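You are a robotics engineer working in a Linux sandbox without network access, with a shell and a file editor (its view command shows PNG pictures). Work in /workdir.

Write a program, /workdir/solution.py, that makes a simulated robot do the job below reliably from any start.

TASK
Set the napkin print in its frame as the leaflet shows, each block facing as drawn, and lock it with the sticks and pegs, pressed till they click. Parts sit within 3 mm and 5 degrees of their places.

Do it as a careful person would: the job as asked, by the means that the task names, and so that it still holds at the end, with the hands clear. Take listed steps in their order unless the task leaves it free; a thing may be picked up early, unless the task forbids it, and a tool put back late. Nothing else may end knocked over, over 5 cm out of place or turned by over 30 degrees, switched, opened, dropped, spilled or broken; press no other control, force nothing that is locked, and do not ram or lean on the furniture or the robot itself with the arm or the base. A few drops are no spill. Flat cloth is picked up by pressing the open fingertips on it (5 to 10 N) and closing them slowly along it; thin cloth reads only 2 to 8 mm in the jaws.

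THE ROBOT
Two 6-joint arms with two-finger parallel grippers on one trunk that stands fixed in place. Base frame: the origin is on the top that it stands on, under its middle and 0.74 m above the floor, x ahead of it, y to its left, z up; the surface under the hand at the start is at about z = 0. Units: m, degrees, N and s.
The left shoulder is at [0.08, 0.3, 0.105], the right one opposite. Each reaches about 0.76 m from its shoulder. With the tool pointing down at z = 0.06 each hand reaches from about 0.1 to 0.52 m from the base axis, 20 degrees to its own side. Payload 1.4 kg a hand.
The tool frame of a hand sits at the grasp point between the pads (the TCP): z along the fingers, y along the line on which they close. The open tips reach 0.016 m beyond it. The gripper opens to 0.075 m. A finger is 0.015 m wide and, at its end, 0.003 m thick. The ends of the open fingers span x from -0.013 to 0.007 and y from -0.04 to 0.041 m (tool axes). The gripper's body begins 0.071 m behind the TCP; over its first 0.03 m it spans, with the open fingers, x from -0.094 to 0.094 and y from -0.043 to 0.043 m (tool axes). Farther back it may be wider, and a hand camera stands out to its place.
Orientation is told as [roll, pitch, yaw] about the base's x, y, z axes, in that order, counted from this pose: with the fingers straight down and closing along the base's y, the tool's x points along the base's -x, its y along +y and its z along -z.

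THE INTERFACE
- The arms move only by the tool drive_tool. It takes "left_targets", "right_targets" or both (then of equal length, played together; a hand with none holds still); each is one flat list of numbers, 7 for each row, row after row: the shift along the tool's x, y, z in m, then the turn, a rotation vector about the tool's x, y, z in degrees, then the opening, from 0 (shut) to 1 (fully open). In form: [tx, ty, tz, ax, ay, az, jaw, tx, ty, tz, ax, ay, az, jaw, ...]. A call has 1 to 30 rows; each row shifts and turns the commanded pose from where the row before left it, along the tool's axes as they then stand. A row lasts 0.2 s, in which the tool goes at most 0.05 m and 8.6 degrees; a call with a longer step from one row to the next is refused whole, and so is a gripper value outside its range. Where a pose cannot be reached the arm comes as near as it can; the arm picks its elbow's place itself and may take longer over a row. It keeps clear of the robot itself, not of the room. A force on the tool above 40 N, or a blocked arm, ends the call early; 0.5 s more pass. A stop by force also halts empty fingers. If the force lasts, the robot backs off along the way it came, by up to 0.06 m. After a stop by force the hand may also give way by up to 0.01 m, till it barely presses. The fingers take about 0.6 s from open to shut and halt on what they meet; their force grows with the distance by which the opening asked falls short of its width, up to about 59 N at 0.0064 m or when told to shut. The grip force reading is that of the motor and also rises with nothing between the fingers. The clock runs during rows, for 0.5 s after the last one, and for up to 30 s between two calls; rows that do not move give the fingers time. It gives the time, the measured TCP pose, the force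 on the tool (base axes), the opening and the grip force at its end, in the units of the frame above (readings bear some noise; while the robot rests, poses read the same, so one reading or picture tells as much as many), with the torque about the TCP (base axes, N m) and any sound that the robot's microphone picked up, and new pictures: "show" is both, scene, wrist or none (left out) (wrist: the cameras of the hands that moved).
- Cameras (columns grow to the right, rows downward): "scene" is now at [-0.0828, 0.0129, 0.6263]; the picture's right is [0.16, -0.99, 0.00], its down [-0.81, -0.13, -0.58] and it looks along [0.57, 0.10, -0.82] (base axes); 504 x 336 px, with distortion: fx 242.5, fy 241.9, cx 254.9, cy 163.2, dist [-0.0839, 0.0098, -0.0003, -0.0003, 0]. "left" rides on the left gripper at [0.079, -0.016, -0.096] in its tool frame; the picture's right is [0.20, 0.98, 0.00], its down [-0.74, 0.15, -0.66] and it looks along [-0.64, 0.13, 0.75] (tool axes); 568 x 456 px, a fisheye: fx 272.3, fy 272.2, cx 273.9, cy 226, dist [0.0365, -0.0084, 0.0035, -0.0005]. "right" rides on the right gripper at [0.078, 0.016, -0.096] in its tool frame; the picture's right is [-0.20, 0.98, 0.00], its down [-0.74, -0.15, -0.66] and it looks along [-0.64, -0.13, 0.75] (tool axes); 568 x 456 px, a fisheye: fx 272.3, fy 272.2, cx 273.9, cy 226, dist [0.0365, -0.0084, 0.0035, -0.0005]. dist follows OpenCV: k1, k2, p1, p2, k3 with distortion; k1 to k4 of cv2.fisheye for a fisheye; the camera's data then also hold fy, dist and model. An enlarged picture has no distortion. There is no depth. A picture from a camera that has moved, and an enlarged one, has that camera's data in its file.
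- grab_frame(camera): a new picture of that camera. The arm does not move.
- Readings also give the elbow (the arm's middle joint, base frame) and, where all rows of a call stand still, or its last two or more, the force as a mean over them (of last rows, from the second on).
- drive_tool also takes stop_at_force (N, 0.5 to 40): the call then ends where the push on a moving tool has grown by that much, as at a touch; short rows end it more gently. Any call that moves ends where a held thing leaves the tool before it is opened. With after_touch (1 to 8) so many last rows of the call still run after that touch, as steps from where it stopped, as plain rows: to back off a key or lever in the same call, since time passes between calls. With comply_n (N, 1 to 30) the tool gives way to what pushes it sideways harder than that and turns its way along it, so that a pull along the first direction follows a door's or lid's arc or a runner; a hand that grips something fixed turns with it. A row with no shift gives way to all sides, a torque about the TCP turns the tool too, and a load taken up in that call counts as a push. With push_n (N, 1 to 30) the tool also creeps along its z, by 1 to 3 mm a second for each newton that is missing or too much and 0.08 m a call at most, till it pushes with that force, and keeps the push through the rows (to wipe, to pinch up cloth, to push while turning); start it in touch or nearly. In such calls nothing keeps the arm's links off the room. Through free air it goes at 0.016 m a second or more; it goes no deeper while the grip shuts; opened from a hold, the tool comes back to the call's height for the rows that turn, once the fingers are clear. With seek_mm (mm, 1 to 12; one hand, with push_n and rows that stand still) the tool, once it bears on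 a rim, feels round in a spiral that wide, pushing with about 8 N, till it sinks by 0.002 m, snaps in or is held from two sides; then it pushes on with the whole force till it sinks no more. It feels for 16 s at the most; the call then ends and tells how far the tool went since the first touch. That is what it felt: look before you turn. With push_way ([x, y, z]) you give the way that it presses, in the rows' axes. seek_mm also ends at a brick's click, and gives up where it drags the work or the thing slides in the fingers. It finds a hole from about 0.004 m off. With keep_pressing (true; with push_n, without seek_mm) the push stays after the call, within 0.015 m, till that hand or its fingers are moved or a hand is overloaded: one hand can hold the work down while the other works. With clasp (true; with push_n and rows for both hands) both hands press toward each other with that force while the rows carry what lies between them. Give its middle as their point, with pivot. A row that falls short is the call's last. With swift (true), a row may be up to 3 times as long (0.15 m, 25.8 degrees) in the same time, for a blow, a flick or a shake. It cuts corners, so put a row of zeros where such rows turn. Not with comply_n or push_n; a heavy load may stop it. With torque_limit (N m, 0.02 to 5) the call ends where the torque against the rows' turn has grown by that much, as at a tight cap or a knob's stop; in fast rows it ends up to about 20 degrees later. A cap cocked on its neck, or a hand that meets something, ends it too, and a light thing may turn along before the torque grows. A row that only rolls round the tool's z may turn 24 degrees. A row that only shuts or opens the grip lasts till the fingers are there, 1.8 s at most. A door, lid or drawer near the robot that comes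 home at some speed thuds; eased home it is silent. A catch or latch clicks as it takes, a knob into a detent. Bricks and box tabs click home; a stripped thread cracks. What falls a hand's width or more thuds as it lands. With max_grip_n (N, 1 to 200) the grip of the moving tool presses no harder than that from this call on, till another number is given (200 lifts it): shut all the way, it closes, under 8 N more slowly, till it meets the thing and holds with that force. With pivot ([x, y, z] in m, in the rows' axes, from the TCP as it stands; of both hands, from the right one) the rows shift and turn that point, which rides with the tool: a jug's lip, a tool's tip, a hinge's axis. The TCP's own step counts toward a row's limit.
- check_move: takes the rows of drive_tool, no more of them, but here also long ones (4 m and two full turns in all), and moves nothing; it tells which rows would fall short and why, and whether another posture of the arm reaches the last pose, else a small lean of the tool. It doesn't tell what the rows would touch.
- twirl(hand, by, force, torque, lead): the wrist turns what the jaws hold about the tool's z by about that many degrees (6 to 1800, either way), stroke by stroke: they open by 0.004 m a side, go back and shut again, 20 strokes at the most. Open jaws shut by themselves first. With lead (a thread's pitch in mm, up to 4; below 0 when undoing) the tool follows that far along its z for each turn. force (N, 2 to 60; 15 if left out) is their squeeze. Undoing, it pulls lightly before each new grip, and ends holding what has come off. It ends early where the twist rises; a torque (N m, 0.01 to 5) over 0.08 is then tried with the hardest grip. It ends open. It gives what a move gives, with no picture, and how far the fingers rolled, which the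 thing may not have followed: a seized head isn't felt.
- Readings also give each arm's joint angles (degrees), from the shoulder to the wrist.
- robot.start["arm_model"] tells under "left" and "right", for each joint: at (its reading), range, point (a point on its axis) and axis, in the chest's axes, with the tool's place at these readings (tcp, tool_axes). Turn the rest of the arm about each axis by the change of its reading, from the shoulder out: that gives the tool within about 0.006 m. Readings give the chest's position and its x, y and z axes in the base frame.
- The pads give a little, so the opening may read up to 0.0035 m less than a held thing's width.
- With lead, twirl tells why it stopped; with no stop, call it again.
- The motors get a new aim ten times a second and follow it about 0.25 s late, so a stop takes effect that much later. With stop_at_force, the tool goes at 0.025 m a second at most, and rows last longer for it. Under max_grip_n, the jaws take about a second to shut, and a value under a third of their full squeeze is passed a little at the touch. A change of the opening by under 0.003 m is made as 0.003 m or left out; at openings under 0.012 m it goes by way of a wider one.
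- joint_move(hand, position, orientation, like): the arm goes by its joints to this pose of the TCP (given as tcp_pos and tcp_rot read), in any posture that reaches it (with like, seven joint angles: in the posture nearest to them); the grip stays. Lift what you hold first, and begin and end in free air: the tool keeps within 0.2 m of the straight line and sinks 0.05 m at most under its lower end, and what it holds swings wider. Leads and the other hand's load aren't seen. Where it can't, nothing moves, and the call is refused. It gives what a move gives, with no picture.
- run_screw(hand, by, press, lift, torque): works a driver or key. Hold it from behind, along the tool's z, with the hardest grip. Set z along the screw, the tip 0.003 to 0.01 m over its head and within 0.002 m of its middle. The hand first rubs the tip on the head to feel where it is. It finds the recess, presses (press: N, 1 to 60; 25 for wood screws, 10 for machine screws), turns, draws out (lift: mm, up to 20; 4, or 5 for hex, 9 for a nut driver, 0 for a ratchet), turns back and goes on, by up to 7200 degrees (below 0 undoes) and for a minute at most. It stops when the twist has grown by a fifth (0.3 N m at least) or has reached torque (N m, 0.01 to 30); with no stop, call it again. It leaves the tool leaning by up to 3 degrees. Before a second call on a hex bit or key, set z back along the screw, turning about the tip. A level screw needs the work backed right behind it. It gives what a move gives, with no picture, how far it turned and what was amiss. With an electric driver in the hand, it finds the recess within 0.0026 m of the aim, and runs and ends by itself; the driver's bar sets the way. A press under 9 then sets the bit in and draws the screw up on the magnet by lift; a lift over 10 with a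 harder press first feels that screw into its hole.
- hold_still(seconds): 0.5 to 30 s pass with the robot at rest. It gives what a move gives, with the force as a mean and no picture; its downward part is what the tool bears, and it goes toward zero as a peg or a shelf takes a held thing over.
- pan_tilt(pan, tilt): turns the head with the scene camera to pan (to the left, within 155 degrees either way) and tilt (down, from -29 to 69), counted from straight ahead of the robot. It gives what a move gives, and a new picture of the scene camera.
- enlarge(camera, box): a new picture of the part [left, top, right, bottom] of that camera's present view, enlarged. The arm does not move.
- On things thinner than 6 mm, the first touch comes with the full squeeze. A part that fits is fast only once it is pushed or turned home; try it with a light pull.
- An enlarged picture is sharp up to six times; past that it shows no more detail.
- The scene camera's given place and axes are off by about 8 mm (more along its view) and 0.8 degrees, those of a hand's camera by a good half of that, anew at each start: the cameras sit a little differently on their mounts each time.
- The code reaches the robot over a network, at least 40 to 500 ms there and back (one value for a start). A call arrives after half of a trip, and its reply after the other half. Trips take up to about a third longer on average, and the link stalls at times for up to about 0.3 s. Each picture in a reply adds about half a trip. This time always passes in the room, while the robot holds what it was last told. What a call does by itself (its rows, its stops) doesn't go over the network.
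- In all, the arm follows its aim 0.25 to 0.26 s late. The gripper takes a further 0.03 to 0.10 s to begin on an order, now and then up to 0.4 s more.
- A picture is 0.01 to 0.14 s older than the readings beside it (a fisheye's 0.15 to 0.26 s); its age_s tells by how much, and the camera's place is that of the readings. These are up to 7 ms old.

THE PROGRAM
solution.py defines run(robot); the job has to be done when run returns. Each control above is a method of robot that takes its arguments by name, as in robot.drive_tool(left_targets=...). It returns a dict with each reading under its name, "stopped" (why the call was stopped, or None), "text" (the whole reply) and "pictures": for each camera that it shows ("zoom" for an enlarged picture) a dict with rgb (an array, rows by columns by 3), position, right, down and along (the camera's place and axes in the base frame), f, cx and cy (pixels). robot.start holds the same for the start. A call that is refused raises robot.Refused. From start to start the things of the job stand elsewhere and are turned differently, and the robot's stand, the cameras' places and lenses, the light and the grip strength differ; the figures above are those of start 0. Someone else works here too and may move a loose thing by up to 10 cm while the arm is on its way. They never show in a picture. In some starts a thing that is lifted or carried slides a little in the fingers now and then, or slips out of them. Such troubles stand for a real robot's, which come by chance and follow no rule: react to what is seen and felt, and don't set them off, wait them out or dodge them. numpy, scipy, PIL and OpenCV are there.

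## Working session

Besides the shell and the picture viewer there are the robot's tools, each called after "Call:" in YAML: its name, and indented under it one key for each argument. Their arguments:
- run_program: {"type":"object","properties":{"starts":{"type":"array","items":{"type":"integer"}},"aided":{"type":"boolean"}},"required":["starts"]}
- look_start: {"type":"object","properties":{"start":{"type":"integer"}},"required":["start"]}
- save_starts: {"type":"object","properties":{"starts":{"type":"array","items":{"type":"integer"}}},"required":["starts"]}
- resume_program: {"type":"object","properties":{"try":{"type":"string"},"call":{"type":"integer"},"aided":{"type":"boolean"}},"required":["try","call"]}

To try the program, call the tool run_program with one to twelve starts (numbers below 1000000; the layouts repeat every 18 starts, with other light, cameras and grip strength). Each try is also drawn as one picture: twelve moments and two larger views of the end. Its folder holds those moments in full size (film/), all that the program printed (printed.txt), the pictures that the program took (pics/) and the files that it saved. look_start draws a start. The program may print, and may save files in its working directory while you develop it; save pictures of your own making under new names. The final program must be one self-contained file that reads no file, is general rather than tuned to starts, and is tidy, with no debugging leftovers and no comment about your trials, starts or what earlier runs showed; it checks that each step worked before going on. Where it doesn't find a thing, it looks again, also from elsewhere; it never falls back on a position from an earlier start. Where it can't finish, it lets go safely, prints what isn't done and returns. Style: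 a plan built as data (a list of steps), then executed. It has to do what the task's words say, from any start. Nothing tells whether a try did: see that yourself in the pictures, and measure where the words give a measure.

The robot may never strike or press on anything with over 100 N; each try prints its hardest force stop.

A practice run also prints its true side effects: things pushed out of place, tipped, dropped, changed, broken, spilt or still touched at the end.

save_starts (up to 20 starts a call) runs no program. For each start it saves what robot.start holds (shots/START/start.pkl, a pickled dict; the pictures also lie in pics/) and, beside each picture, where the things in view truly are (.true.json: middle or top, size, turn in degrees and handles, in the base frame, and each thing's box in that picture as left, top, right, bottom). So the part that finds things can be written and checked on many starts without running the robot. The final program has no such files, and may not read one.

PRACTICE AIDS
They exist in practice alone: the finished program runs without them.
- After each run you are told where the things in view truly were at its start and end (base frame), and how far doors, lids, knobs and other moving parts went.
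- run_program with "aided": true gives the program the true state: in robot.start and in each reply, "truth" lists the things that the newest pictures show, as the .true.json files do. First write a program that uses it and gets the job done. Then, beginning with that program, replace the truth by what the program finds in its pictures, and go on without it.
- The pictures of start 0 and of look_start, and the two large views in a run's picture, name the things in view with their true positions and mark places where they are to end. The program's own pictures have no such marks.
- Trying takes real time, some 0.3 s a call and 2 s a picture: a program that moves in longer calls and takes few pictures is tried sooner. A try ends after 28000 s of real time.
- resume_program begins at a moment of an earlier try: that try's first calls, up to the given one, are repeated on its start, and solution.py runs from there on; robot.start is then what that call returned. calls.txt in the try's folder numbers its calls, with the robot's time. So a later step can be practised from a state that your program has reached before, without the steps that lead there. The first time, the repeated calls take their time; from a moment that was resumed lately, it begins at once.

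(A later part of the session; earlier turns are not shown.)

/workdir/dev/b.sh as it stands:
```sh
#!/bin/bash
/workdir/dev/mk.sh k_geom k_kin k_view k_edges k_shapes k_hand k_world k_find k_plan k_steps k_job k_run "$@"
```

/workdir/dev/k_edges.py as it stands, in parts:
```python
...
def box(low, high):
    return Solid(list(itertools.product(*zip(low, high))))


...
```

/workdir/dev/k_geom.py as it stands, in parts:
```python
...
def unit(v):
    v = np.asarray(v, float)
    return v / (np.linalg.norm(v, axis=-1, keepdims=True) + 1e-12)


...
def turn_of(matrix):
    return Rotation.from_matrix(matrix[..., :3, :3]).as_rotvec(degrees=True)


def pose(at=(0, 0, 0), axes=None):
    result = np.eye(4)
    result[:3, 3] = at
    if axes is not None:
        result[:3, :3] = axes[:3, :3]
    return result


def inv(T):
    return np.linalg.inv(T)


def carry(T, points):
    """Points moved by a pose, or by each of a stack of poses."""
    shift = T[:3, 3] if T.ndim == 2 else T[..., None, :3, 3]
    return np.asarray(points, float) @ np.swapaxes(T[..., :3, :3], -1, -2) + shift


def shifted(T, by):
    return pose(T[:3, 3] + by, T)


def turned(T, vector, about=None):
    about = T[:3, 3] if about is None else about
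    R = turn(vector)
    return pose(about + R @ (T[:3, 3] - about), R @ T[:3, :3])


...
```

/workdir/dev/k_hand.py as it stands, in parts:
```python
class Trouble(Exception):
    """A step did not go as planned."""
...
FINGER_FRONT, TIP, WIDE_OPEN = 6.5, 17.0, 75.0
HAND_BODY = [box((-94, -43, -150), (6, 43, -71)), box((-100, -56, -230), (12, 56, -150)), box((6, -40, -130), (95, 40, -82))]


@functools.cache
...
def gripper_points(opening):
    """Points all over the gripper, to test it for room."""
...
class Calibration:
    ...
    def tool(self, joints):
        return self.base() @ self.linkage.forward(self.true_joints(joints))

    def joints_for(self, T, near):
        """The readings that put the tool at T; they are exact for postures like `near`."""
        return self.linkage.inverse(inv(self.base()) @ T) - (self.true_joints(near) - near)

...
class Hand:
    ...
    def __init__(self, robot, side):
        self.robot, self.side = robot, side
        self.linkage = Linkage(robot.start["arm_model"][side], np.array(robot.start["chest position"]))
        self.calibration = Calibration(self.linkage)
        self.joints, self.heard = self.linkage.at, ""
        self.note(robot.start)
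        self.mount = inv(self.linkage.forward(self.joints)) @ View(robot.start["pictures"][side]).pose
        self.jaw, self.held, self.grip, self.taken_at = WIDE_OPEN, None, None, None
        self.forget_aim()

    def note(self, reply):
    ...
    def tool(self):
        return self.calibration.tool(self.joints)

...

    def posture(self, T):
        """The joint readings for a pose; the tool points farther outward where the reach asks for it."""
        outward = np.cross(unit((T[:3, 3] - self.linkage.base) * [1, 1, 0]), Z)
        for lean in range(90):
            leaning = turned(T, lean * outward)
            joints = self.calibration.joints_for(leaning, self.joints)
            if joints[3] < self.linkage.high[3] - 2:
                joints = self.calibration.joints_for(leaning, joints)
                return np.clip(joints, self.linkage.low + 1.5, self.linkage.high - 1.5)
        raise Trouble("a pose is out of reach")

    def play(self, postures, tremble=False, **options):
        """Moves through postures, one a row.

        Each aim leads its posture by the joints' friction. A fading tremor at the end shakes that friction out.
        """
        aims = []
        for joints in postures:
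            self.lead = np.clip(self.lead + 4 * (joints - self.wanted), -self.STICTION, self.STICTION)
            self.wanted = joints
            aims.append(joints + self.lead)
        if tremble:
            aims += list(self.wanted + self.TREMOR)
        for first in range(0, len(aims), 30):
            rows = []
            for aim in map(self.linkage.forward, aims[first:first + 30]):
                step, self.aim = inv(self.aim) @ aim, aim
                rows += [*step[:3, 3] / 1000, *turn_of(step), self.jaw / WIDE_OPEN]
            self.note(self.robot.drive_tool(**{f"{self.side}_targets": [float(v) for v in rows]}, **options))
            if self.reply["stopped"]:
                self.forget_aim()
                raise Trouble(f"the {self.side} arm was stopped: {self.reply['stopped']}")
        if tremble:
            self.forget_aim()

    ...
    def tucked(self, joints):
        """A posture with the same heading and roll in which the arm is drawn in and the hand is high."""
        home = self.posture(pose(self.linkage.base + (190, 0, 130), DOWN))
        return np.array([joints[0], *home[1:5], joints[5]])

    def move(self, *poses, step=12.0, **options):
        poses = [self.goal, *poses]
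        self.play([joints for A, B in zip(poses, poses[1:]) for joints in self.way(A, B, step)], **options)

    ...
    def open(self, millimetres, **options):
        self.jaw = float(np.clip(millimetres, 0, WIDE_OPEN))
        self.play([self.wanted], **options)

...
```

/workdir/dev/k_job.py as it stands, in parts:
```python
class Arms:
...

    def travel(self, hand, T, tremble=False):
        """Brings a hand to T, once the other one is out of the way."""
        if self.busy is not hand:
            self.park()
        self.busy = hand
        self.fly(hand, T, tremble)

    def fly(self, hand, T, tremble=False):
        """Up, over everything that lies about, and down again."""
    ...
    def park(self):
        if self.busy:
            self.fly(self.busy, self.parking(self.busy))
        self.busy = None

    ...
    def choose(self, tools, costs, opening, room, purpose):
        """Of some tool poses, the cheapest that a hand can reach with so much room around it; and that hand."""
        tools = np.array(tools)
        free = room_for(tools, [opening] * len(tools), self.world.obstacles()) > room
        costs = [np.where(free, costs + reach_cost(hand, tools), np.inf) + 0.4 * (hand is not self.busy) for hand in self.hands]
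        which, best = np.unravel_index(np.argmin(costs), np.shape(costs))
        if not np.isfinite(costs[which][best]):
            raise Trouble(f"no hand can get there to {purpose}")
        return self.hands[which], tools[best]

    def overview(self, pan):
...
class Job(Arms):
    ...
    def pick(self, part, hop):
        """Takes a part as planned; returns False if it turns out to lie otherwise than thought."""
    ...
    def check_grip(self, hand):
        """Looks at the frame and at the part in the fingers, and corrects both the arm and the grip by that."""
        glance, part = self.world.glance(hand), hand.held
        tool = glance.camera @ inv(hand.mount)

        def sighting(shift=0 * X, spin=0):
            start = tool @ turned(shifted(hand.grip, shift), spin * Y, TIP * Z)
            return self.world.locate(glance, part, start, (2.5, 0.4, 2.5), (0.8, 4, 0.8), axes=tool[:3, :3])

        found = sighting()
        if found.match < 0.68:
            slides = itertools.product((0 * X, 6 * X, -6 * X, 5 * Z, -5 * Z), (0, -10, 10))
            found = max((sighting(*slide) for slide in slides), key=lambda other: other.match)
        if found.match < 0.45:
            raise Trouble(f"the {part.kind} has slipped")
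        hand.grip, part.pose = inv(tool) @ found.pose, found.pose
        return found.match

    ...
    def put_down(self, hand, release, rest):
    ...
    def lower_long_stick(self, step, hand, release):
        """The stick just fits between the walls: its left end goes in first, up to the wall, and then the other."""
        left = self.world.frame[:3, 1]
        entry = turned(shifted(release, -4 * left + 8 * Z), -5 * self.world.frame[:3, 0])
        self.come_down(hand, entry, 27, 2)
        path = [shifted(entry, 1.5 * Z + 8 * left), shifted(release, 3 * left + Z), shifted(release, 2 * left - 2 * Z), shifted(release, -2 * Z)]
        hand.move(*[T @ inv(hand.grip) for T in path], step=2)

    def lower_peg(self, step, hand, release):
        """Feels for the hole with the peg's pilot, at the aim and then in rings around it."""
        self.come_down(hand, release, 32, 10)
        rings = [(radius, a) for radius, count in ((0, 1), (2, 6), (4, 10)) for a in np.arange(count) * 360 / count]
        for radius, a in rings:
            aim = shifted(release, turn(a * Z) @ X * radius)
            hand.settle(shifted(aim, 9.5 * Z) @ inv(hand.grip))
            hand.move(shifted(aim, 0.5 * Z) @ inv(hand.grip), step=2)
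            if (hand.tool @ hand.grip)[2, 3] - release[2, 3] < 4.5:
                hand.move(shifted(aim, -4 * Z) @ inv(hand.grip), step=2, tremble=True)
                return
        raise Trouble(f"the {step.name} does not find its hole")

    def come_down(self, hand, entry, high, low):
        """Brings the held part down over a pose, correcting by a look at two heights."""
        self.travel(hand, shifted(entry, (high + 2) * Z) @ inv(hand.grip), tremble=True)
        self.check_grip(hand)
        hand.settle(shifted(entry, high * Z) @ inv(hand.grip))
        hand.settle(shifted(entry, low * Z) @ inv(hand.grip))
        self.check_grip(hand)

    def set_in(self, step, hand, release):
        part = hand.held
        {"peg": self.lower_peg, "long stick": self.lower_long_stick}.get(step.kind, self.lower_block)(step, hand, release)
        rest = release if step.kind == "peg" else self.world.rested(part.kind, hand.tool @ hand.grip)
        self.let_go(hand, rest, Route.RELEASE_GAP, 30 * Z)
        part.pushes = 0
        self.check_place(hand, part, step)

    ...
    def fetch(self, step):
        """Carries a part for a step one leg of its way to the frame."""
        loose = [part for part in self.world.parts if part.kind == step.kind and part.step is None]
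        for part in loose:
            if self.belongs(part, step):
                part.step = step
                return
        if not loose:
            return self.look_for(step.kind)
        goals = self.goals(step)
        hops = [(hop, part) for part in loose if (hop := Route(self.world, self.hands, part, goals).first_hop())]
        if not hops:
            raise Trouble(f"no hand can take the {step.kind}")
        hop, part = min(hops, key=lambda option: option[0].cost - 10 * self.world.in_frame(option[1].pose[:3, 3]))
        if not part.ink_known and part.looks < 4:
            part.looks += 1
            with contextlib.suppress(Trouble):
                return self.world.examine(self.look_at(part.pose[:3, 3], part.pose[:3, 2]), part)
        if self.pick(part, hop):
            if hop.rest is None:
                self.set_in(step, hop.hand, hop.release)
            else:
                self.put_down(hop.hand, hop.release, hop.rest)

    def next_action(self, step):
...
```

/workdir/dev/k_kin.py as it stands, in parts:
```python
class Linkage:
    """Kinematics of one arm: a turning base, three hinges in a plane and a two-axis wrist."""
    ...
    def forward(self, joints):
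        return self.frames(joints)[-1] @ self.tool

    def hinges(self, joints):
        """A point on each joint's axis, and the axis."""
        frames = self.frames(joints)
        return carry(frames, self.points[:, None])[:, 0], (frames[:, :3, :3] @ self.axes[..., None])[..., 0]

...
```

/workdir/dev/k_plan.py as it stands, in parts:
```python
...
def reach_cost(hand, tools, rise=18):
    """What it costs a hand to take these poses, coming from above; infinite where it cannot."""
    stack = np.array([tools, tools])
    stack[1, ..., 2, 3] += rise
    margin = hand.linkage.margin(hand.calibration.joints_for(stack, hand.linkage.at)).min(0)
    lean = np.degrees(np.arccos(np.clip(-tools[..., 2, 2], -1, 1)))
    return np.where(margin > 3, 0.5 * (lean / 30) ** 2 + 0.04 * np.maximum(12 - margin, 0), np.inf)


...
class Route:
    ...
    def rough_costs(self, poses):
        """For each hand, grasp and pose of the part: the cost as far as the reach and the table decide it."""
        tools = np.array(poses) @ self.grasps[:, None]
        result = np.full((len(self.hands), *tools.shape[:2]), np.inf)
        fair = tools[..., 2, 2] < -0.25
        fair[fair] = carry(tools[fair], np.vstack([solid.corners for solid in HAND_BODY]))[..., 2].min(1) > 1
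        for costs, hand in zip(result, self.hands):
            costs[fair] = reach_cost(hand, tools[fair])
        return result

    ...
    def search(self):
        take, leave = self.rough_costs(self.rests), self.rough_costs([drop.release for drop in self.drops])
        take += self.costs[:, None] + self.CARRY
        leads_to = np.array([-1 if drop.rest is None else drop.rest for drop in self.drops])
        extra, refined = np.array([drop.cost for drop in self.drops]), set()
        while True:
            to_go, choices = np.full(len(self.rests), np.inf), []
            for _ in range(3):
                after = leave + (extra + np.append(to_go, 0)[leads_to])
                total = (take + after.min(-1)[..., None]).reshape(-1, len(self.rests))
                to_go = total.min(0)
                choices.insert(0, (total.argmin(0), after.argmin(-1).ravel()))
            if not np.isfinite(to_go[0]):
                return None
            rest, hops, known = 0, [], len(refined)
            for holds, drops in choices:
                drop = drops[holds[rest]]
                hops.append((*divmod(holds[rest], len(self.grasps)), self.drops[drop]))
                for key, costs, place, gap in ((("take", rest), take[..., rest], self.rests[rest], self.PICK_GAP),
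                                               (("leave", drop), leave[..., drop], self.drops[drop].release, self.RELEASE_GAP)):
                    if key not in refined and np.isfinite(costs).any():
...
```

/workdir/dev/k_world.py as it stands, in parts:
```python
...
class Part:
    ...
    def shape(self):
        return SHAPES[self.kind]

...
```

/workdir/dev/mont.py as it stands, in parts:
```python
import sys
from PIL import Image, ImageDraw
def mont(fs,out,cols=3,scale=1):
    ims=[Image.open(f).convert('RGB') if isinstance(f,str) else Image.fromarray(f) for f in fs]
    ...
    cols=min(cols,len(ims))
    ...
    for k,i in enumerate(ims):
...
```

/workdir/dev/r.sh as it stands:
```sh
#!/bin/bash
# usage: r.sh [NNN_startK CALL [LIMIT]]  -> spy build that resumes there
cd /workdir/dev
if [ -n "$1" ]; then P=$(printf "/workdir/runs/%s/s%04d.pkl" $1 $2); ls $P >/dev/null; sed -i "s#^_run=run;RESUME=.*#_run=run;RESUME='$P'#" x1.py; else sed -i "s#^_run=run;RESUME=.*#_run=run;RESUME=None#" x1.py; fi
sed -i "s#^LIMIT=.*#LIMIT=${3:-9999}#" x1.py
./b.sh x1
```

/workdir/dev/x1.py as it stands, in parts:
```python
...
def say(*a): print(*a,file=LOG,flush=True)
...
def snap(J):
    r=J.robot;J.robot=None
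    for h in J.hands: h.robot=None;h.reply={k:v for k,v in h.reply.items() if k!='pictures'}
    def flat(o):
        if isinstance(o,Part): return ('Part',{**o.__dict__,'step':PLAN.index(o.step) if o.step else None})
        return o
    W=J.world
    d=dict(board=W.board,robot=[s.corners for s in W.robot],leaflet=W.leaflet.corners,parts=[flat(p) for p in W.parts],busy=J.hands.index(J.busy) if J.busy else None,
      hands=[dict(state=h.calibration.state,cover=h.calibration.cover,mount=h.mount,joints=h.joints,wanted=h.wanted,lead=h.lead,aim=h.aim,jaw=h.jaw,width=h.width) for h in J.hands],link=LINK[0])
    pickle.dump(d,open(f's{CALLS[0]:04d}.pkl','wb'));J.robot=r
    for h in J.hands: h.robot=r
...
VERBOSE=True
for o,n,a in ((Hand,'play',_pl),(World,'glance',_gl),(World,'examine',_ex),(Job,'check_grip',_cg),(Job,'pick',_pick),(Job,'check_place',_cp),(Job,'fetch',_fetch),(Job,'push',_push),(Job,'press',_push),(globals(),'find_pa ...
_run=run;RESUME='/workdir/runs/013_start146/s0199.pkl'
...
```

Call:
run_program:
  starts: [0]

```text
start 0: the program ran to its end; ended at 388 s after 1503 calls; force stops 0; side effects: none; picture: runs/015_start0/film.png
truly, at the start (base frame, m): corner block middle [0.203, 0.23, 0.021], turned -169.0 degrees; corner block middle [0.235, 0.28, 0.021], turned -90.0 degrees; corner block middle [0.294, 0.399, 0.021], turned -79.0 degrees; corner block middle [0.267, -0.129, 0.021], turned 76.0 degrees; long border block middle [0.43, 0.232, 0.021], turned 97.0 degrees; long border block middle [0.309, 0.296, 0.021], turned 103.0 degrees; short border block middle [0.244, -0.08, 0.021], turned -157.0 degrees; short border block middle [0.326, 0.215, 0.021], turned 23.0 degrees; flower block middle [0.309, -0.34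, 0.021], turned -45.0 degrees; long locking stick middle [0.41, 0.05, 0.018], turned -90.0 degrees; short locking stick middle [0.437, -0.186, 0.018], turned -150.0 degrees; taper peg middle [0.42, -0.334, 0.017], turned 149.0 degrees; taper peg middle [0.445, -0.081, 0.017], turned -103.0 degrees; printing parts board middle [0.325, 0.05, 0.011], turned -90.0 degrees; printing frame middle [0.29, 0.05, 0.019], turned -90.0 degrees; dress form middle [0.61, 0.52, 0.03], turned 80.0 degrees
truly, at the end (base frame, m): corner block middle [0.203, 0.23, 0.021], turned -169.0 degrees; corner block middle [0.235, 0.28, 0.021], turned -90.0 degrees; corner block middle [0.294, 0.399, 0.021], turned -79.0 degrees; corner block middle [0.267, -0.129, 0.021], turned 76.0 degrees; long border block middle [0.43, 0.232, 0.021], turned 97.0 degrees; long border block middle [0.309, 0.296, 0.021], turned 103.0 degrees; short border block middle [0.244, -0.08, 0.021], turned -157.0 degrees; short border block middle [0.326, 0.215, 0.021], turned 23.0 degrees; flower block middle [0.309, -0.34, 0.021], turned -45.0 degrees; long locking stick middle [0.41, 0.05, 0.018], turned -90.0 degrees; short locking stick middle [0.437, -0.186, 0.018], turned -150.0 degrees; taper peg middle [0.42, -0.334, 0.017], turned 149.0 degrees; taper peg middle [0.445, -0.081, 0.017], turned -103.0 degrees; printing frame middle [0.29, 0.05, 0.019], turned -90.0 degrees; printing parts board middle [0.325, 0.05, 0.011], turned -90.0 degrees; printing leaflet middle [0.634, 0.025, 0.133], turned -97.0 degrees
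```

```bash
cd /workdir; python - <<'E'
import pickle,re,collections
out,st=pickle.load(open('runs/015_start0/cm.pkl','rb'))
c=collections.Counter(re.sub(r'[-\d.]+','N',r)[:260] for q,T,r in out)
for k,v in c.most_common(12): print(v,repr(k))
E
cat dev/load.py
```

```text
957 'every row is in reach'
259 "left hand would fall short: row N (row N: the arm would meet the robot's body; short by N m and N degrees; no clear posture reaches the last pose from here; it does with the tool turned by [N, N, N] degrees about the base axes)"
181 "left hand would fall short: row N (row N: the arm would meet the robot's body; short by N m and N degrees; no clear posture reaches the last pose from here)"
82 "left hand would fall short: row N, N (row N: the arm would meet the robot's body; short by N m and N degrees; no clear posture reaches the last pose from here)"
10 "left hand would fall short: row N, N (row N: the arm would meet the robot's body; short by N m and N degrees; no clear posture reaches the last pose from here; it does with the tool turned by [N, N, N] degrees about the base axes)"
10 "left hand would fall short: row N (row N: the arm would meet the robot's body; short by N m and N degrees; another posture of the arm reaches the last pose)"
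1 "left hand would fall short: row N, N (row N: the arm would meet the robot's body; short by N m and N degrees; another posture of the arm reaches the last pose)"
import os
for f in os.environ.get('PARTS','k_geom k_kin k_view k_edges k_shapes').split()+['draw']: exec(open(f'/workdir/dev/{f}.py').read())
from PIL import Image
def pic(path):
    d=json.load(open(path+'.json'));d['rgb']=np.array(Image.open(path+'.png').convert('RGB'));return d
KIND={'corner block':'corner','long border block':'long border','short border block':'short border','flower block':'flower','long locking stick':'long stick','short locking stick':'short stick','taper peg':'peg'}
def truth(i):
    T={}
    for c in ('scene','left','right'):
        for t in json.load(open(f'/workdir/shots/{i%18}/pics/000_{c}.true.json'))['things']: T[(t['name'],tuple(t['centre']))]=t
    return list(T.values())
def board_of(i): return pose([*np.array([t for t in truth(i) if 'board' in t['name']][0]['centre'][:2])*1000,0])
```

```bash
cd /workdir; cat > /tmp/cm.py <<'E'
import os,pickle,re
os.environ['PARTS']='k_geom k_kin k_view k_edges k_shapes k_hand'
exec(open('/workdir/dev/load.py').read())
np.set_printoptions(suppress=True,precision=1,linewidth=170)
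out,st=pickle.load(open('runs/015_start0/cm.pkl','rb'))
L=Linkage(st['arm_model']['left'],np.array(st['chest position']))
print(L.points,L.base,L.low,L.high,L.wrist)
P=gripper_points(40)
def seg(p,a,b):
    t=np.clip((p-a)@(b-a)/((b-a)@(b-a)),0,1);return np.linalg.norm(p-a-t[:,None]*(b-a),axis=1).min()
F=[];y=[]
for q,T,r in out:
    bad='fall short' in r and 'another posture' not in r
    pts=carry(T,P);H,ax=L.hinges(q)
    fing=pts[P[:,2]>-60];body=pts[(P[:,2]<=-60)&(P[:,0]<13)];cam=pts[(P[:,2]<=-60)&(P[:,0]>=13)]
    f=[]
    for g in (fing,body,cam):
        f+=[seg(g,L.base,L.base+100*Z),seg(g,H[1],H[2]),seg(g,0*Z,700*Z)]
    arm=np.vstack([np.linspace(H[2],H[3],9),np.linspace(H[3],carry(T,L.wrist),4)])
    f+=[seg(arm,0*Z,700*Z),seg(arm[6:],L.base,L.base+100*Z),seg(arm[9:],H[1],H[2])]
    F.append(f);y.append(bad)
F=np.array(F);y=np.array(y);near=np.arange(len(y))%3<2
names='fb fu ft bb bu bt cb cu ct at ab au'.split()
print(y[near].mean(),y[~near].mean())
for i,n in enumerate(names): print(n,'min ok',np.sort(F[~y,i])[:6])
pickle.dump((F,y),open('/tmp/cmf.pkl','wb'))
th=np.array([np.sort(F[~y,i])[2] for i in range(len(names))])
pred=(F<th).any(1);print('missed',(y&~pred).sum(),'of',y.sum())
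for i in np.flatnonzero(y&~pred)[:40]:
    print(near[i],out[i][0].round(),(F[i]-th).round(),re.search(r'short by ([\d.]+) m and ([\d.]+)',out[i][2]).groups())
E
python /tmp/cm.py
```

```text
[[ 60.  300.   64.1]
 [ 80.  299.8 105. ]
 [194.5 299.1 342.9]
 [446.7 297.4 348.5]
 [483.2 297.2 273. ]
 [442.3 297.3 239.3]] [ 60. 300.   0.] [-148.  -88.    2.  -88.    2. -118.] [173. 118. 175.  88. 178. 118.] [ -44.     0.  -166.3]
0.457 0.15
fb min ok [60.1 62.8 63.4 69.8 70.8 72.4]
fu min ok [48.2 55.2 56.  56.4 57.2 59. ]
ft min ok [30.5 30.6 34.8 36.9 37.1 38.3]
bb min ok [31.4 32.6 49.5 49.8 53.4 56.6]
bu min ok [14.2 19.2 36.7 38.7 39.2 40.1]
bt min ok [0.8 2.5 2.6 4.  4.2 4.7]
cb min ok [27.  27.7 28.9 31.4 35.9 39.9]
cu min ok [2.9 5.8 5.9 6.3 8.8 9.9]
ct min ok [1.6 2.6 2.7 5.1 6.1 6.9]
at min ok [ 3.9 12.3 16.3 19.  31.1 32.4]
ab min ok [108.8 109.4 110.  112.5 120.6 122.5]
au min ok [ 92.1  94.7  95.2  98.3 103.7 105.3]
missed 176 of 532
True [ 21. -19. 146.  50. 143.  21.] [ 84.  75. 332.  80.  69. 220.  15.  17. 275. 285.  78.  71.] ('0.03', '12.0')
True [-94. -21. 155.  56.  57.  15.] [  4.  14. 334.  12.   7. 354.   1.   5. 292. 217.  31.  25.] ('0.024', '22.0')
True [ -2.  -7. 135.  80. 139.  35.] [ 56.  45. 352.  72.  65. 303.  14.  11. 276. 287.  99.  79.] ('0.031', '8.0')
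True [-55.  -8. 142.  58. 132.  20.] [ 70.  63. 403.  83.  76. 421.  15.  18. 342. 274.  88.  78.] ('0.067', '15.0')
True [ 96.  -9. 136.  69. 118.  96.] [ 56.  47.  78.  75.  68.  45. 105. 109.  86.  82. 103.  87.] ('0.009', '2.0')
True [127.   1. 143.  76. 144.  -4.] [ 35.  30.  70.  42.  32.  86.  58.  10. 170. 130.  65.  52.] ('0.039', '46.0')
True [-59. -27. 143.  73.  70.  49.] [ 11.   2. 309.  30.  26. 347.  66.  69. 291. 200.  66.  56.] ('0.008', '9.0')
True [-26. -35. 149.  59.  87.  63.] [ 22.  18. 304.  32.  26. 316.  57.  66. 253. 232.  51.  46.] ('0.011', '6.0')
True [-32.   4. 147.  71.  53.  16.] [  1.   3. 221.  13.  11. 319.  34.  16. 273. 316.  51.  42.] ('0.015', '10.0')
True [ 69. -18. 138.  54.  80. -16.] [ 80.  68.  73.  94.  87.  94.  25.  29. 199. 162. 107.  96.] ('0.023', '9.0')
True [-70. -44. 139.  72.  85. -58.] [ 14.   1. 343.  35.  30. 319.  58.  65. 338. 128.  82.  73.] ('0.013', '1.0')
True [-107.   -9.  136.   76.   87.   56.] [ 13.   4. 347.  45.  35. 389.  75.  74. 393. 269.  94.  78.] ('0.041', '29.0')
False [87. 31. 86. 62. 89. 25.] [278. 229.  43. 290. 150.  69. 234. 173.  10.  59. 279. 157.] ('0.022', '3.0')
True [-67. -23. 147.  56.  96.  53.] [ 27.  25. 360.  41.  35. 376.  50.  57. 336. 210.  68.  61.] ('0.022', '10.0')
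True [106.  -4. 139.  68. 111. -50.] [ 38.  29.  76.  56.  50.  47.  85.  87. 151.  76.  90.  77.] ('0.016', '20.0')
True [121.   7. 141.  52. 153.  26.] [101.  98.  22. 103.  82.  43.  38.  38. 173. 100. 100.  90.] ('0.053', '32.0')
False [110.  45.  67.  63. 154.  19.] [360. 214.  86. 355. 157.  87. 298. 180.  17.  30. 317. 157.] ('0.095', '15.0')
True [-137.  -27.  152.   41.   45.  -12.] [ 81.  74. 392.  66.  59. 318.   4.  12. 313. 251.  63.  58.] ('0.091', '33.0')
True [-52. -35. 146.  63.  90. -63.] [ 18.   9. 352.  29.  23. 354.  56.  64. 379. 180.  60.  54.] ('0.027', '1.0')
True [-86.   0. 132.  68.  84.  24.] [ 39.  40. 373.  75.  67. 426.  53.  38. 361. 310. 121. 101.] ('0.025', '11.0')
False [ 91.  26.  92.  64.  93. -36.] [241. 206.  13. 256. 144.  31. 214. 166.  70.  40. 263. 157.] ('0.013', '4.0')
False [111.  41.  87.  68. 129. -62.] [274. 212.   4. 287. 145.  32. 309. 190.  33.  34. 278. 157.] ('0.12', '38.0')
True [-30. -30. 136.  75.  89. -14.] [ 17.   6. 307.  50.  43. 328.  39.   4. 292. 230.  92.  78.] ('0.032', '3.0')
True [ 68. -42. 146.  58.  74. -42.] [ 33.  21. 103.  41.  34. 129.  17.  25. 252. 201.  65.  61.] ('0.041', '23.0')
False [ 87.  24.  88.  67. 103.  39.] [253. 209.  44. 268. 141.  46. 224. 175.   7.  61. 273. 157.] ('0.022', '3.0')
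True [135. -15. 145.  65. 112. -46.] [ 22.  17.  99.  36.  32. 124.  63.  70. 140. 170.  68.  59.] ('0.052', '55.0')
True [111.   9. 133.  61. 129.  -9.] [ 79.  77.  35.  96.  92.   5.  55.  48. 134.  50. 124. 107.] ('0.029', '23.0')
True [-96. -27. 134.  76.  93.   5.] [ 27.  16. 348.  63.  55. 378.  48.  14. 297. 196. 103.  86.] ('0.004', '1.0')
False [ 83.  -5. 130.  47.  87.   3.] [144. 132.  14. 155. 134.  41.  86.  87. 120.  91. 153. 131.] ('0.003', '1.0')
True [  95.  -48.  156.   56.  116. -111.] [ 21.  16. 120.  10.   3. 150. 128. 138. 174. 195.  22.  19.] ('0.021', '20.0')
True [107.  11. 119.  70. 108.  -4.] [101. 102.   1. 137. 127.   4.  89.  72. 111.  17. 174. 137.] ('0.051', '24.0')
True [ 95. -49. 160.  51. 123. -81.] [ 38.  36. 121.  13.   7. 136.  85.  96. 225. 198.  10.   6.] ('0.019', '21.0')
True [ 65.   9. 136.  65. 145.  29.] [ 85.  82. 226.  99.  85.  99.  32.  34. 203. 166. 107.  92.] ('0.002', '7.0')
True [ 51. -33. 165.  31.  47.  66.] [ 65.  68.  50.   9.   2. 131.  58.  70. 125. 231.  15.   9.] ('0.043', '8.0')
False [104.  12. 131.  67. 111. -58.] [ 76.  70.  50.  97.  90.   6. 126. 125. 115.  22. 126. 106.] ('0.023', '21.0')
True [ 55. -16. 139.  69.  88. -11.] [ 18.  19. 142.  54.  46. 151.  25.   7. 232. 205.  90.  77.] ('0.036', '12.0')
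True [ 78. -36. 141.  73.  77.  -7.] [ 14.   1. 104.  37.  30. 123.  21.   6. 250. 184.  75.  65.] ('0.057', '20.0')
True [ 69. -36. 141.  66.  88.   9.] [ 33.  20. 111.  50.  42. 129.   7.   5. 215. 192.  79.  71.] ('0.021', '6.0')
False [ 97.  45.  81.  73. 123. -61.] [277. 206.  36. 294. 141.  51. 313. 187.  88.   7. 290. 157.] ('0.032', '11.0')
False [ 77.   7. 106.  74.  82.  77.] [175. 152.  10. 196. 151.  57. 227. 203.   4. 108. 220. 157.] ('0.008', '0.0')
```

```bash
cd /workdir; cat > /tmp/cm2.py <<'E'
import os,pickle,re
os.environ['PARTS']='k_geom k_kin k_view k_edges k_shapes k_hand'
exec(open('/workdir/dev/load.py').read())
np.set_printoptions(suppress=True,precision=1,linewidth=170)
out,st=pickle.load(open('runs/015_start0/cm.pkl','rb'))
L=Linkage(st['arm_model']['left'],np.array(st['chest position']))
y=np.array(['fall short' in r for q,T,r in out]);Ts=np.array([T for q,T,r in out]);Q=np.array([q for q,T,r in out])
H=np.array([L.hinges(q)[0] for q in Q])
def seg(p,a,b):
    d=b-a;t=np.clip(((p-a)*d).sum(-1)/(d*d).sum(-1),0,1);return np.linalg.norm(p-a-t[...,None]*d,axis=-1)
# hand as spheres: (x,z,r) in the tool frame
def margin(v):
    S=v[:15].reshape(5,3);pts=carry(Ts,np.column_stack([S[:,0],np.zeros(5),S[:,1]]));r=S[:,2]
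    rb,hb,ru,tx,rt,rf=v[15:21]
    base=(seg(pts,L.base,L.base+hb*Z)-r-rb).min(1)
    upper=(seg(pts,H[:,1,None],H[:,2,None])-r-ru).min(1)
    trunk=(seg(pts,tx*X,tx*X+700*Z)-r-rt).min(1)
    arm=np.linspace(H[:,2],H[:,3],7).transpose(1,0,2)
    fore=(seg(arm,tx*X,tx*X+700*Z)-rt-rf).min(1)
    return np.min([base,upper,trunk,fore],0),np.argmin([base,upper,trunk,fore],0)
v0=np.array([0,0,15, -50,-60,40, 70,-100,35, -44,-130,50, -44,-200,40, 45,100,35,0,60,40.])
def loss(v): m=margin(v)[0];return np.logaddexp(0,np.where(y,m,-m)/3).sum()+((v-v0)**2).sum()/3000
from scipy.optimize import minimize
r=minimize(loss,v0,method='Powell',options=dict(maxiter=8));r=minimize(loss,r.x,method='BFGS',options=dict(maxiter=80))
m,w=margin(r.x);print(r.x,r.fun)
for t in (0,3,6,10,15): print(t,'missed',(y&(m>t)).sum(),'false',(~y&(m<=t)).sum())
for i in np.flatnonzero(y&(m>8)): print(i%3,Q[i].round(),Ts[i][:3,3],m[i].round(),w[i],re.search(r'row ([\d, ]+).*short by ([\d.]+) m and ([\d.]+)',out[i][2]).groups(),'another' in out[i][2])
E
time python /tmp/cm2.py
```

```text
[  -8.5   11.5   37.7  -33.9  -69.7   71.2   65.7 -119.1   22.9  -68.5 -128.6   45.8  -14.  -123.6   48.    57.9  100.    51.2  -34.6   46.1   10.4] 446.7761857821504
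0 missed 56 false 57
3 missed 41 false 77
6 missed 34 false 93
10 missed 25 false 118
15 missed 16 false 162
0 [ 96.  -9. 136.  69. 118.  96.] [ 82.9 147.5  33.7] 29.0 1 ('3 ', '0.009', '2.0') False
0 [139.  -4. 134.  64. 133.  -5.] [ 32.6 122.3  79.3] 12.0 2 ('3 ', '0.081', '49.0') True
1 [106.  -4. 139.  68. 111. -50.] [117.1 173.3  49. ] 12.0 1 ('3 ', '0.016', '20.0') False
2 [ 114.  -11.  147.   45.  140. -102.] [125.2  64.2  80.4] 21.0 2 ('3 ', '0.061', '39.0') True
0 [-86.   0. 132.  68.  84.  24.] [104.4 418.6  41. ] 27.0 1 ('3 ', '0.025', '11.0') False
2 [ 83.  -5. 130.  47.  87.   3.] [76.2 78.2 31.5] 14.0 2 ('3 ', '0.003', '1.0') False
0 [ -42.  -17.  147.   59.  109. -100.] [101.1 463.6  28.8] 9.0 1 ('3 ', '0.009', '2.0') False
0 [ 55.  -8. 140.  61.  82.  31.] [ 89.5 178.   26.1] 20.0 1 ('3 ', '0.005', '1.0') False
1 [ 85. -27. 147.  56.  95.  70.] [ 44.5 152.5  26.1] 10.0 1 ('3 ', '0.042', '3.0') False
0 [ 90.  -6. 145.  59. 117. -72.] [170.9 180.1  31.7] 16.0 1 ('3 ', '0.013', '18.0') False
1 [ 41.  16. 125.  80.  71.  14.] [104.4 177.8  61. ] 27.0 1 ('3 ', '0.004', '1.0') False
1 [125.  -9. 128.  81. 128.  38.] [ 60.4 160.6 104.6] 11.0 1 ('3 ', '0.033', '21.0') True
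2 [  85.   39.   86.   38.  119. -105.] [ 217.5 -178.6   30.4] 62.0 3 ('3 ', '0.007', '2.0') False
1 [ 46. -14. 138.  61.  78. -26.] [143.6 190.7  38.9] 10.0 1 ('3 ', '0.018', '7.0') False
2 [ 86. -20. 144.  55. 103.  71.] [ 68.8 144.2  20.9] 24.0 1 ('3 ', '0.02', '2.0') False
1 [-107.  -24.  140.   64.   91.   33.] [ 46.2 424.3  54.8] 10.0 1 ('3 ', '0.056', '26.0') False
0 [-99. -11. 135.  71.  75. -89.] [ 36.2 443.6  41.5] 23.0 1 ('3 ', '0.048', '6.0') False
1 [-45.   9. 128.  75.  93.  22.] [141.9 371.3  45.1] 14.0 0 ('3 ', '0.004', '1.0') False
0 [-61. -12. 139.  61.  99. -21.] [ 82.9 427.7  34.8] 10.0 1 ('3 ', '0.049', '7.0') False
2 [ 89.  34. 116.  84. 134. -43.] [199.2 116.7  64.6] 26.0 2 ('3 ', '0.008', '6.0') False
0 [-126.  -17.  140.   67.   67.   35.] [ 66.7 440.6  67. ] 11.0 1 ('3 ', '0.033', '22.0') False
1 [ 66.  21. 123.  79.  84.  21.] [ 77.6 179.6  40.5] 24.0 0 ('3 ', '0.011', '3.0') False
0 [-79. -15. 144.  36.  52. -37.] [178.6 480.4  27.4] 43.0 1 ('3 ', '0.006', '1.0') False
0 [-112.  -36.  149.   59.   34.  -68.] [118.7 460.8  78.5] 9.0 1 ('3 ', '0.06', '26.0') False
0 [112. -26. 147.  55.  88. -57.] [ 37.5 158.9  24.4] 11.0 1 ('3 ', '0.05', '32.0') False
2 [ 75.  -2. 145. -23.  91.  36.] [139.2 -91.1  57.9] 36.0 2 ('3 ', '0.018', '3.0') False
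2 [ 87. -19. 137.  71. 105. 107.] [ 69.6 146.6  49.5] 15.0 1 ('3 ', '0.016', '2.0') False
0 [-100.    7.  128.   74.   78.   35.] [ 97.3 430.8  51.6] 38.0 1 ('3 ', '0.024', '15.0') False
1 [-109.    1.  136.   61.   78.   37.] [ 76.4 444.4  22.9] 39.0 1 ('3 ', '0.027', '14.0') False
real	0m13.243s
user	0m13.277s
sys	0m0.061s
```

```bash
cd /workdir; cat > /tmp/cm3.py <<'E'
exec(open('/tmp/cm2.py').read().split('# hand as spheres')[0])
P=np.vstack([s.corners for s in HAND_BODY]+[[0,0,17]])
pts=carry(Ts,P)
rb=np.linalg.norm(pts[...,:2]-L.base[:2],axis=-1).min(1)
near=np.arange(len(y))%3<2
for lo in range(0,200,15):
    m=near&(rb>=lo)&(rb<lo+15);print(lo,m.sum(),y[m].sum())
print()
for lo in range(90,175,10):
    m=near&(Q[:,2]>=lo)&(Q[:,2]<lo+10);print(lo,m.sum(),y[m].sum())
print()
for lo in range(40,150,10):
    m=~near&(Q[:,0]>=lo)&(Q[:,0]<lo+10);print(lo,m.sum(),y[m].sum())
rt=np.linalg.norm(pts[...,:2],axis=-1).min(1)
print()
for lo in range(0,200,15):
    m=~near&(rt>=lo)&(rt<lo+15);print(lo,m.sum(),y[m].sum())
E
python /tmp/cm3.py
```

```text
0 69 62
15 148 125
30 140 117
45 108 70
60 115 43
75 87 25
90 74 7
105 70 3
120 66 5
135 39 1
150 34 3
165 31 3
180 15 1
195 3 0

90 0 0
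100 13 2
110 93 5
120 167 16
130 280 101
140 267 195
150 139 115
160 40 30
170 1 1

40 28 0
50 70 0
60 100 3
70 102 7
80 97 18
90 46 22
100 25 19
110 8 7
120 1 1
130 0 0
140 1 1

0 25 13
15 53 31
30 62 16
45 51 10
60 40 1
75 46 2
90 57 1
105 26 1
120 40 2
135 24 1
150 27 0
165 17 0
180 13 0
195 4 0
```

```bash
cd /workdir/dev; python - <<'E'
import re
def sub(f,a,b,n=1):
    s=open(f).read();assert s.count(a)>=1,(f,a);open(f,'w').write(s.replace(a,b) if n==0 else s.replace(a,b,n))
sub('k_hand.py',"""        self.jaw, self.held, self.grip, self.taken_at = WIDE_OPEN, None, None, None
""","""        self.jaw, self.held, self.grip, self.taken_at = WIDE_OPEN, None, None, None
        self.shunned = []
""")
sub('k_hand.py',"""        for first in range(0, len(aims), 30):
            rows = []
            for aim in map(self.linkage.forward, aims[first:first + 30]):
                step, self.aim = inv(self.aim) @ aim, aim
                rows += [*step[:3, 3] / 1000, *turn_of(step), self.jaw / WIDE_OPEN]
            self.note(self.robot.drive_tool(**{f"{self.side}_targets": [float(v) for v in rows]}, **options))
""","""        for first in range(0, len(aims), 30):
            batch = aims[first:first + 30]
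            self.note(self.robot.drive_tool(**self.targets(batch), **options))
            self.aim = self.linkage.forward(batch[-1])
""")
sub('k_hand.py',"""    def play(self, postures, tremble=False, **options):""","""    def targets(self, postures):
        poses = [self.aim, *map(self.linkage.forward, postures)]
        steps = [inv(A) @ B for A, B in zip(poses, poses[1:])]
        return {f"{self.side}_targets": [float(v) for T in steps for v in (*T[:3, 3] / 1000, *turn_of(T), self.jaw / WIDE_OPEN)]}

    def shun(self, T, cost):
        \"\"\"Makes the planning avoid postures like the one for T.\"\"\"
        self.shunned.append((self.posture(T), cost))

    def gets_to(self, T):
        \"\"\"Asks the robot whether the arm can work at a pose without meeting its body; if not, the pose is shunned.\"\"\"
        inward = unit((self.linkage.base - T[:3, 3]) * [1, 1, 0])
        postures = [self.posture(P) for P in (shifted(T, 45 * Z), T @ pose(-50 * Z), shifted(T, 8 * inward))]
        stops = [self.wanted, self.tucked(self.wanted), self.tucked(postures[0]), *postures]
        way = [joints for a, b in zip(stops, stops[1:]) for joints in np.linspace(a, b, 5)[1:]]
        with contextlib.suppress(self.robot.Refused):
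            if "robot's body" in self.robot.check_move(**self.targets(way))["text"]:
                self.shun(T, np.inf)
                return False
        return True

    def play(self, postures, tremble=False, **options):""")
sub('k_plan.py',"""    margin = hand.linkage.margin(hand.calibration.joints_for(stack, hand.linkage.at)).min(0)
    lean = np.degrees(np.arccos(np.clip(-tools[..., 2, 2], -1, 1)))
    return np.where(margin > 3, 0.5 * (lean / 30) ** 2 + 0.04 * np.maximum(12 - margin, 0), np.inf)
""","""    joints = hand.calibration.joints_for(stack, hand.linkage.at)
    margin = hand.linkage.margin(joints).min(0)
    cost = 0.5 * (np.degrees(np.arccos(np.clip(-tools[:, 2, 2], -1, 1))) / 30) ** 2 + 0.04 * np.maximum(12 - margin, 0)
    body = carry(tools, BODY_CORNERS)[..., :2]
    for axis, room in ((hand.linkage.base[:2], 100), (0, 70)):
        cost += 0.05 * np.maximum(room - np.linalg.norm(body - axis, axis=-1).min(1), 0)
    for posture, extra in hand.shunned:
        cost[np.abs(joints[0] - posture).max(1) < 12] += extra
    return np.where(margin > 3, cost, np.inf)
""")
sub('k_plan.py',"np.vstack([solid.corners for solid in HAND_BODY])","BODY_CORNERS")
sub('k_hand.py',"""box((6, -40, -130), (95, 40, -82))]
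""","""box((6, -40, -130), (95, 40, -82))]
BODY_CORNERS = np.vstack([solid.corners for solid in HAND_BODY])
""")
sub('k_job.py',"""    def travel(self, hand, T, tremble=False):
        \"\"\"Brings a hand to T, once the other one is out of the way.\"\"\"
        if self.busy is not hand:
            self.park()
        self.busy = hand
        self.fly(hand, T, tremble)
""","""    def claim(self, hand, *poses):
        \"\"\"Gets the other arm out of a hand's way, and tells whether that hand can then work at the given poses.\"\"\"
        if self.busy is not hand:
            self.park()
        return all(map(hand.gets_to, poses))

    def travel(self, hand, T, tremble=False):
        self.claim(hand)
        self.busy = hand
        self.fly(hand, T, tremble)
""")
sub('k_job.py',"""        costs = [np.where(free, costs + reach_cost(hand, tools), np.inf) + 0.4 * (hand is not self.busy) for hand in self.hands]
        which, best = np.unravel_index(np.argmin(costs), np.shape(costs))
        if not np.isfinite(costs[which][best]):
            raise Trouble(f"no hand can get there to {purpose}")
        return self.hands[which], tools[best]
""","""        while True:
            totals = [np.where(free, costs + reach_cost(hand, tools), np.inf) + 0.4 * (hand is not self.busy) for hand in self.hands]
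            which, best = np.unravel_index(np.argmin(totals), np.shape(totals))
            if not np.isfinite(totals[which][best]):
                raise Trouble(f"no hand can get there to {purpose}")
            if self.claim(self.hands[which], tools[best]):
                return self.hands[which], tools[best]
""")
sub('k_job.py',"""        if self.pick(part, hop):
            if hop.rest is None:
                self.set_in(step, hop.hand, hop.release)
            else:
                self.put_down(hop.hand, hop.release, hop.rest)
""","""        taking = part.pose @ hop.grasp
        try:
            if self.claim(hop.hand, taking, hop.release @ hop.grasp) and self.pick(part, hop):
                if hop.rest is None:
                    self.set_in(step, hop.hand, hop.release)
                else:
                    self.put_down(hop.hand, hop.release, hop.rest)
        except Trouble:
            hop.hand.shun(taking, 0.4)
            raise
""")
sub('k_job.py',"""            found = max((sighting(*slide) for slide in slides), key=lambda other: other.match)
""","""            other = max((sighting(*slide) for slide in slides), key=lambda other: other.match)
            found = other if other.match > found.match + 0.12 else found
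""")
sub('k_job.py',"""        \"\"\"The stick just fits between the walls: its left end goes in first, up to the wall, and then the other.\"\"\"
        left = self.world.frame[:3, 1]
        entry = turned(shifted(release, -4 * left + 8 * Z), -5 * self.world.frame[:3, 0])
        self.come_down(hand, entry, 27, 2)
        path = [shifted(entry, 1.5 * Z + 8 * left), shifted(release, 3 * left + Z), shifted(release, 2 * left - 2 * Z), shifted(release, -2 * Z)]
        hand.move(*[T @ inv(hand.grip) for T in path], step=2)
""","""        \"\"\"The stick just fits between the walls: one end goes in first, up to its wall, and then the other.\"\"\"
        for way in (self.world.frame[:3, 1], -self.world.frame[:3, 1]):
            entry = turned(shifted(release, 11 * (Z - way)), 7 * np.cross(Z, way))
            self.come_down(hand, entry, 27, 3)
            path = [shifted(entry, 2 * Z + 19 * way), shifted(release, 8 * way + Z), shifted(release, 5 * way - 2 * Z), shifted(release, -2 * Z)]
            hand.move(*[T @ inv(hand.grip) for T in path], step=2)
            if hand.height_over(release) < 2.2:
                return
        raise Trouble(f"the {step.name} does not go down between the walls")
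""")
sub('k_job.py',"if (hand.tool @ hand.grip)[2, 3] - release[2, 3] < 4.5:","if hand.height_over(release) < 4.5:")
sub('k_hand.py',"""    def posture(self, T):""","""    def height_over(self, T):
        \"\"\"How far the held part is above a pose.\"\"\"
        return (self.tool @ self.grip - T)[2, 3]

    def posture(self, T):""")
sub('x1.py',"jaw=h.jaw,width=h.width)","jaw=h.jaw,width=h.width,shunned=h.shunned)")
sub('x1.py',"for o,n,a in ((Hand,'play',_pl),","""def _gt(_,h,T): return lambda r:None if r else say('  barred',h.side,T[:3,3],h.posture(T).round())
def _ho(_,h,T): return lambda r:say('      height over',round(r,1),(h.tool@h.grip-T)[:2,3])
for o,n,a in ((Hand,'height_over',_ho),(Hand,'gets_to',_gt),(Hand,'play',_pl),""")
E
./r.sh 013_start144 337
```

```text
(no output)
```

Call:
resume_program:
  try: "013_start144"
  call: 337

```text
start 144: the program ran to its end; ended at 949 s after 161 calls; force stops 0; side effects: none; picture: runs/016_start144/film.png
truly, at the start (base frame, m): corner block middle [0.203, 0.23, 0.021], turned -169.0 degrees; corner block middle [0.235, 0.28, 0.021], turned -90.0 degrees; corner block middle [0.294, 0.399, 0.021], turned -79.0 degrees; corner block middle [0.267, -0.129, 0.021], turned 76.0 degrees; long border block middle [0.43, 0.232, 0.021], turned 97.0 degrees; long border block middle [0.309, 0.296, 0.021], turned 103.0 degrees; short border block middle [0.244, -0.08, 0.021], turned -157.0 degrees; short border block middle [0.326, 0.215, 0.021], turned 23.0 degrees; flower block middle [0.309, -0.34, 0.021], turned -45.0 degrees; long locking stick middle [0.41, 0.05, 0.018], turned -90.0 degrees; short locking stick middle [0.437, -0.186, 0.018], turned -150.0 degrees; taper peg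 middle [0.42, -0.334, 0.017], turned 149.0 degrees; taper peg middle [0.445, -0.081, 0.017], turned -103.0 degrees; printing parts board middle [0.325, 0.05, 0.011], turned -90.0 degrees; printing frame middle [0.29, 0.05, 0.019], turned -90.0 degrees; dress form middle [0.61, 0.52, 0.03], turned 80.0 degrees
truly, at the end (base frame, m): corner block middle [0.268, 0.004, 0.03], turned 90.0 degrees; corner block middle [0.339, 0.124, 0.03], turned -90.0 degrees; corner block middle [0.268, 0.124, 0.03], turned 0.0 degrees; corner block middle [0.339, 0.004, 0.03], turned 180.0 degrees; long border block middle [0.268, 0.064, 0.03], turned 90.0 degrees; long border block middle [0.339, 0.064, 0.03], turned -90.0 degrees; short border block middle [0.304, 0.124, 0.03], turned 0.0 degrees; short border block middle [0.304, 0.004, 0.03], turned 180.0 degrees; flower block middle [0.304, 0.064, 0.03], turned -90.0 degrees; long locking stick middle [0.244, 0.05, 0.027], turned -89.0 degrees; short locking stick middle [0.303, -0.012, 0.027], turned 180.0 degrees; taper peg middle [0.42, -0.334, 0.017], turned 149.0 degrees; taper peg middle [0.445, -0.081, 0.017], turned -103.0 degrees
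Trying again: the long stick is not in its place.
Trying again: no hand can take the long stick.
Trying again: no hand can take the long stick.
Trying again: no hand can take the long stick.
Trying again: no hand can take the long stick.
Trying again: no hand can take the long stick.
Trying again: no hand can take the long stick.
Trying again: no hand can take the long stick.
Trying again: no hand can take the long stick.
Trying again: no hand can take the long stick.
Trying again: no hand can take the long stick.
Trying again: no hand can take the long stick.
Trying again: no hand can take the long stick.
Trying again: no hand can take the long stick.
Trying again: no hand can take the long stick.
Trying again: no hand can take the long stick.
Stopping, as too many attempts have failed. Not done: long stick, near peg, right peg.
calls 498 cpu 135
```

```bash
cd /workdir; cut -c1-170 runs/016_start144/log.txt | head -50; python dev/mont.py 2 0.8 runs/016_start144/v00[1-6].jpg
```

```text
FETCH long stick call 337 t 0.0 cpu 1
      NEW 340 every row is in reach 
      NEW 341 every row is in reach 
  pick long stick left cost 3.3 at [417.6  57.   18. ] lean 0 0 tip 16.0 to [-48.5   0.   18.9] final
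      glance l 344 0.87 [ 0.2  0.   1.2 -0.1 -0.1 -0.1]
    examine long stick 0.83 [ 0.8  0.4  0.1 -0.   0.   0.1]  v001
        tremble 345 [ 0.05  0.    0.33 -0.2  -0.12  0.08] [-0.9 -0.3 -1.5] q [ 39.  47.  55.  81.  89. -50.]
        tremble 346 [ 0.07  0.03 -0.14  0.04  0.07 -0.09] [ 0.2 -0.5  0.4] q [ 39.  47.  55.  81.  89. -50.]
      glance l 347 0.74 [ 0.5  0.3  0.3 -0.1 -0.   0.1]
    examine long stick 0.71 [-0.   0.1 -0.  -0.   0.   0. ]  v002
        tremble 348 [ 0.11 -0.14  0.09  0.05  0.04  0.26] [-1.  -0.4  0.7] q [ 39.  47.  60.  76.  89. -50.]
        tremble 349 [-0.14 -0.07  0.18 -0.24 -0.03 -0.2 ] [ 0.9  0.6 -0.3] q [ 39.  47.  59.  76.  89. -50.]
        tremble 350 [ 0.02  0.02 -0.23  0.28 -0.09  0.15] [-0.5 -0.2  0.8] q [ 39.  47.  59.  76.  89. -50.]
        tremble 352 [ 0.01  0.05 -0.06 -0.18  0.08  0.02] [ 0.7 -0.7 -0.1] q [ 55.  14.  97.  65.  85. -33.]
      glance l 353 0.82 [-0.9 -0.1  0.2  0.   0.1 -0. ]
    grip 0.58 [-0.5  0.1  0.  -0.5  1.9  1.3] w 9.0 v003
        tremble 354 [-0.01  0.03  0.24  0.02 -0.06 -0.25] [-0.6  1.  -1.2] q [ 54.  13.  99.  63.  83. -33.]
        tremble 355 [ 0.07  0.03 -0.04 -0.04  0.21  0.28] [ 0.2 -0.2  0. ] q [ 54.  13.  99.  63.  83. -33.]
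        tremble 356 [-0.06  0.07 -0.22  0.24 -0.14 -0.27] [ 0.2 -0.1  0.6] q [ 54.  14. 103.  58.  83. -33.]
      moved [ 0.3 -0.2  0.5 -0.   0.1 -0.2]
      glance l 357 0.68 [ 0.   0.9 -0.1  0.   0.2  0.1]
    grip 0.52 [-0.2 -0.3  0.5  0.8 -2.9 -0.6] w 9.0 v004
      moved [ 0.7 -0.7  1.7 -0.3 -0.5  0.2]
      height over -0.3 [ 0.9 -0.8]
      glance l 361 0.64 [ 0.   0.1 -0.  -0.1  0.1  0.1]
    examine long stick 0.76 [   3.1   10.    11.6 -120.7  -10.   129.6]  v005
   !! check_place Trouble('the long stick is not in its place')
   !! fetch Trouble('the long stick is not in its place')
SURVEY 372 missing {} placed 10 v006
FETCH long stick call 372 t 798.5 cpu 16
   !! fetch Trouble('no hand can take the long stick')
SURVEY 381 missing {} placed 10 v007
FETCH long stick call 381 t 798.5 cpu 25
   !! fetch Trouble('no hand can take the long stick')
SURVEY 390 missing {} placed 10 v008
FETCH long stick call 390 t 798.5 cpu 34
   !! fetch Trouble('no hand can take the long stick')
SURVEY 399 missing {} placed 10 v009
FETCH long stick call 399 t 798.5 cpu 43
   !! fetch Trouble('no hand can take the long stick')
SURVEY 408 missing {} placed 10 v010
FETCH long stick call 408 t 798.5 cpu 52
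   !! fetch Trouble('no hand can take the long stick')
SURVEY 417 missing {} placed 10 v011
FETCH long stick call 417 t 798.5 cpu 61
   !! fetch Trouble('no hand can take the long stick')
SURVEY 426 missing {} placed 10 v012
FETCH long stick call 426 t 798.5 cpu 69
   !! fetch Trouble('no hand can take the long stick')
SURVEY 435 missing {} placed 10 v013
```

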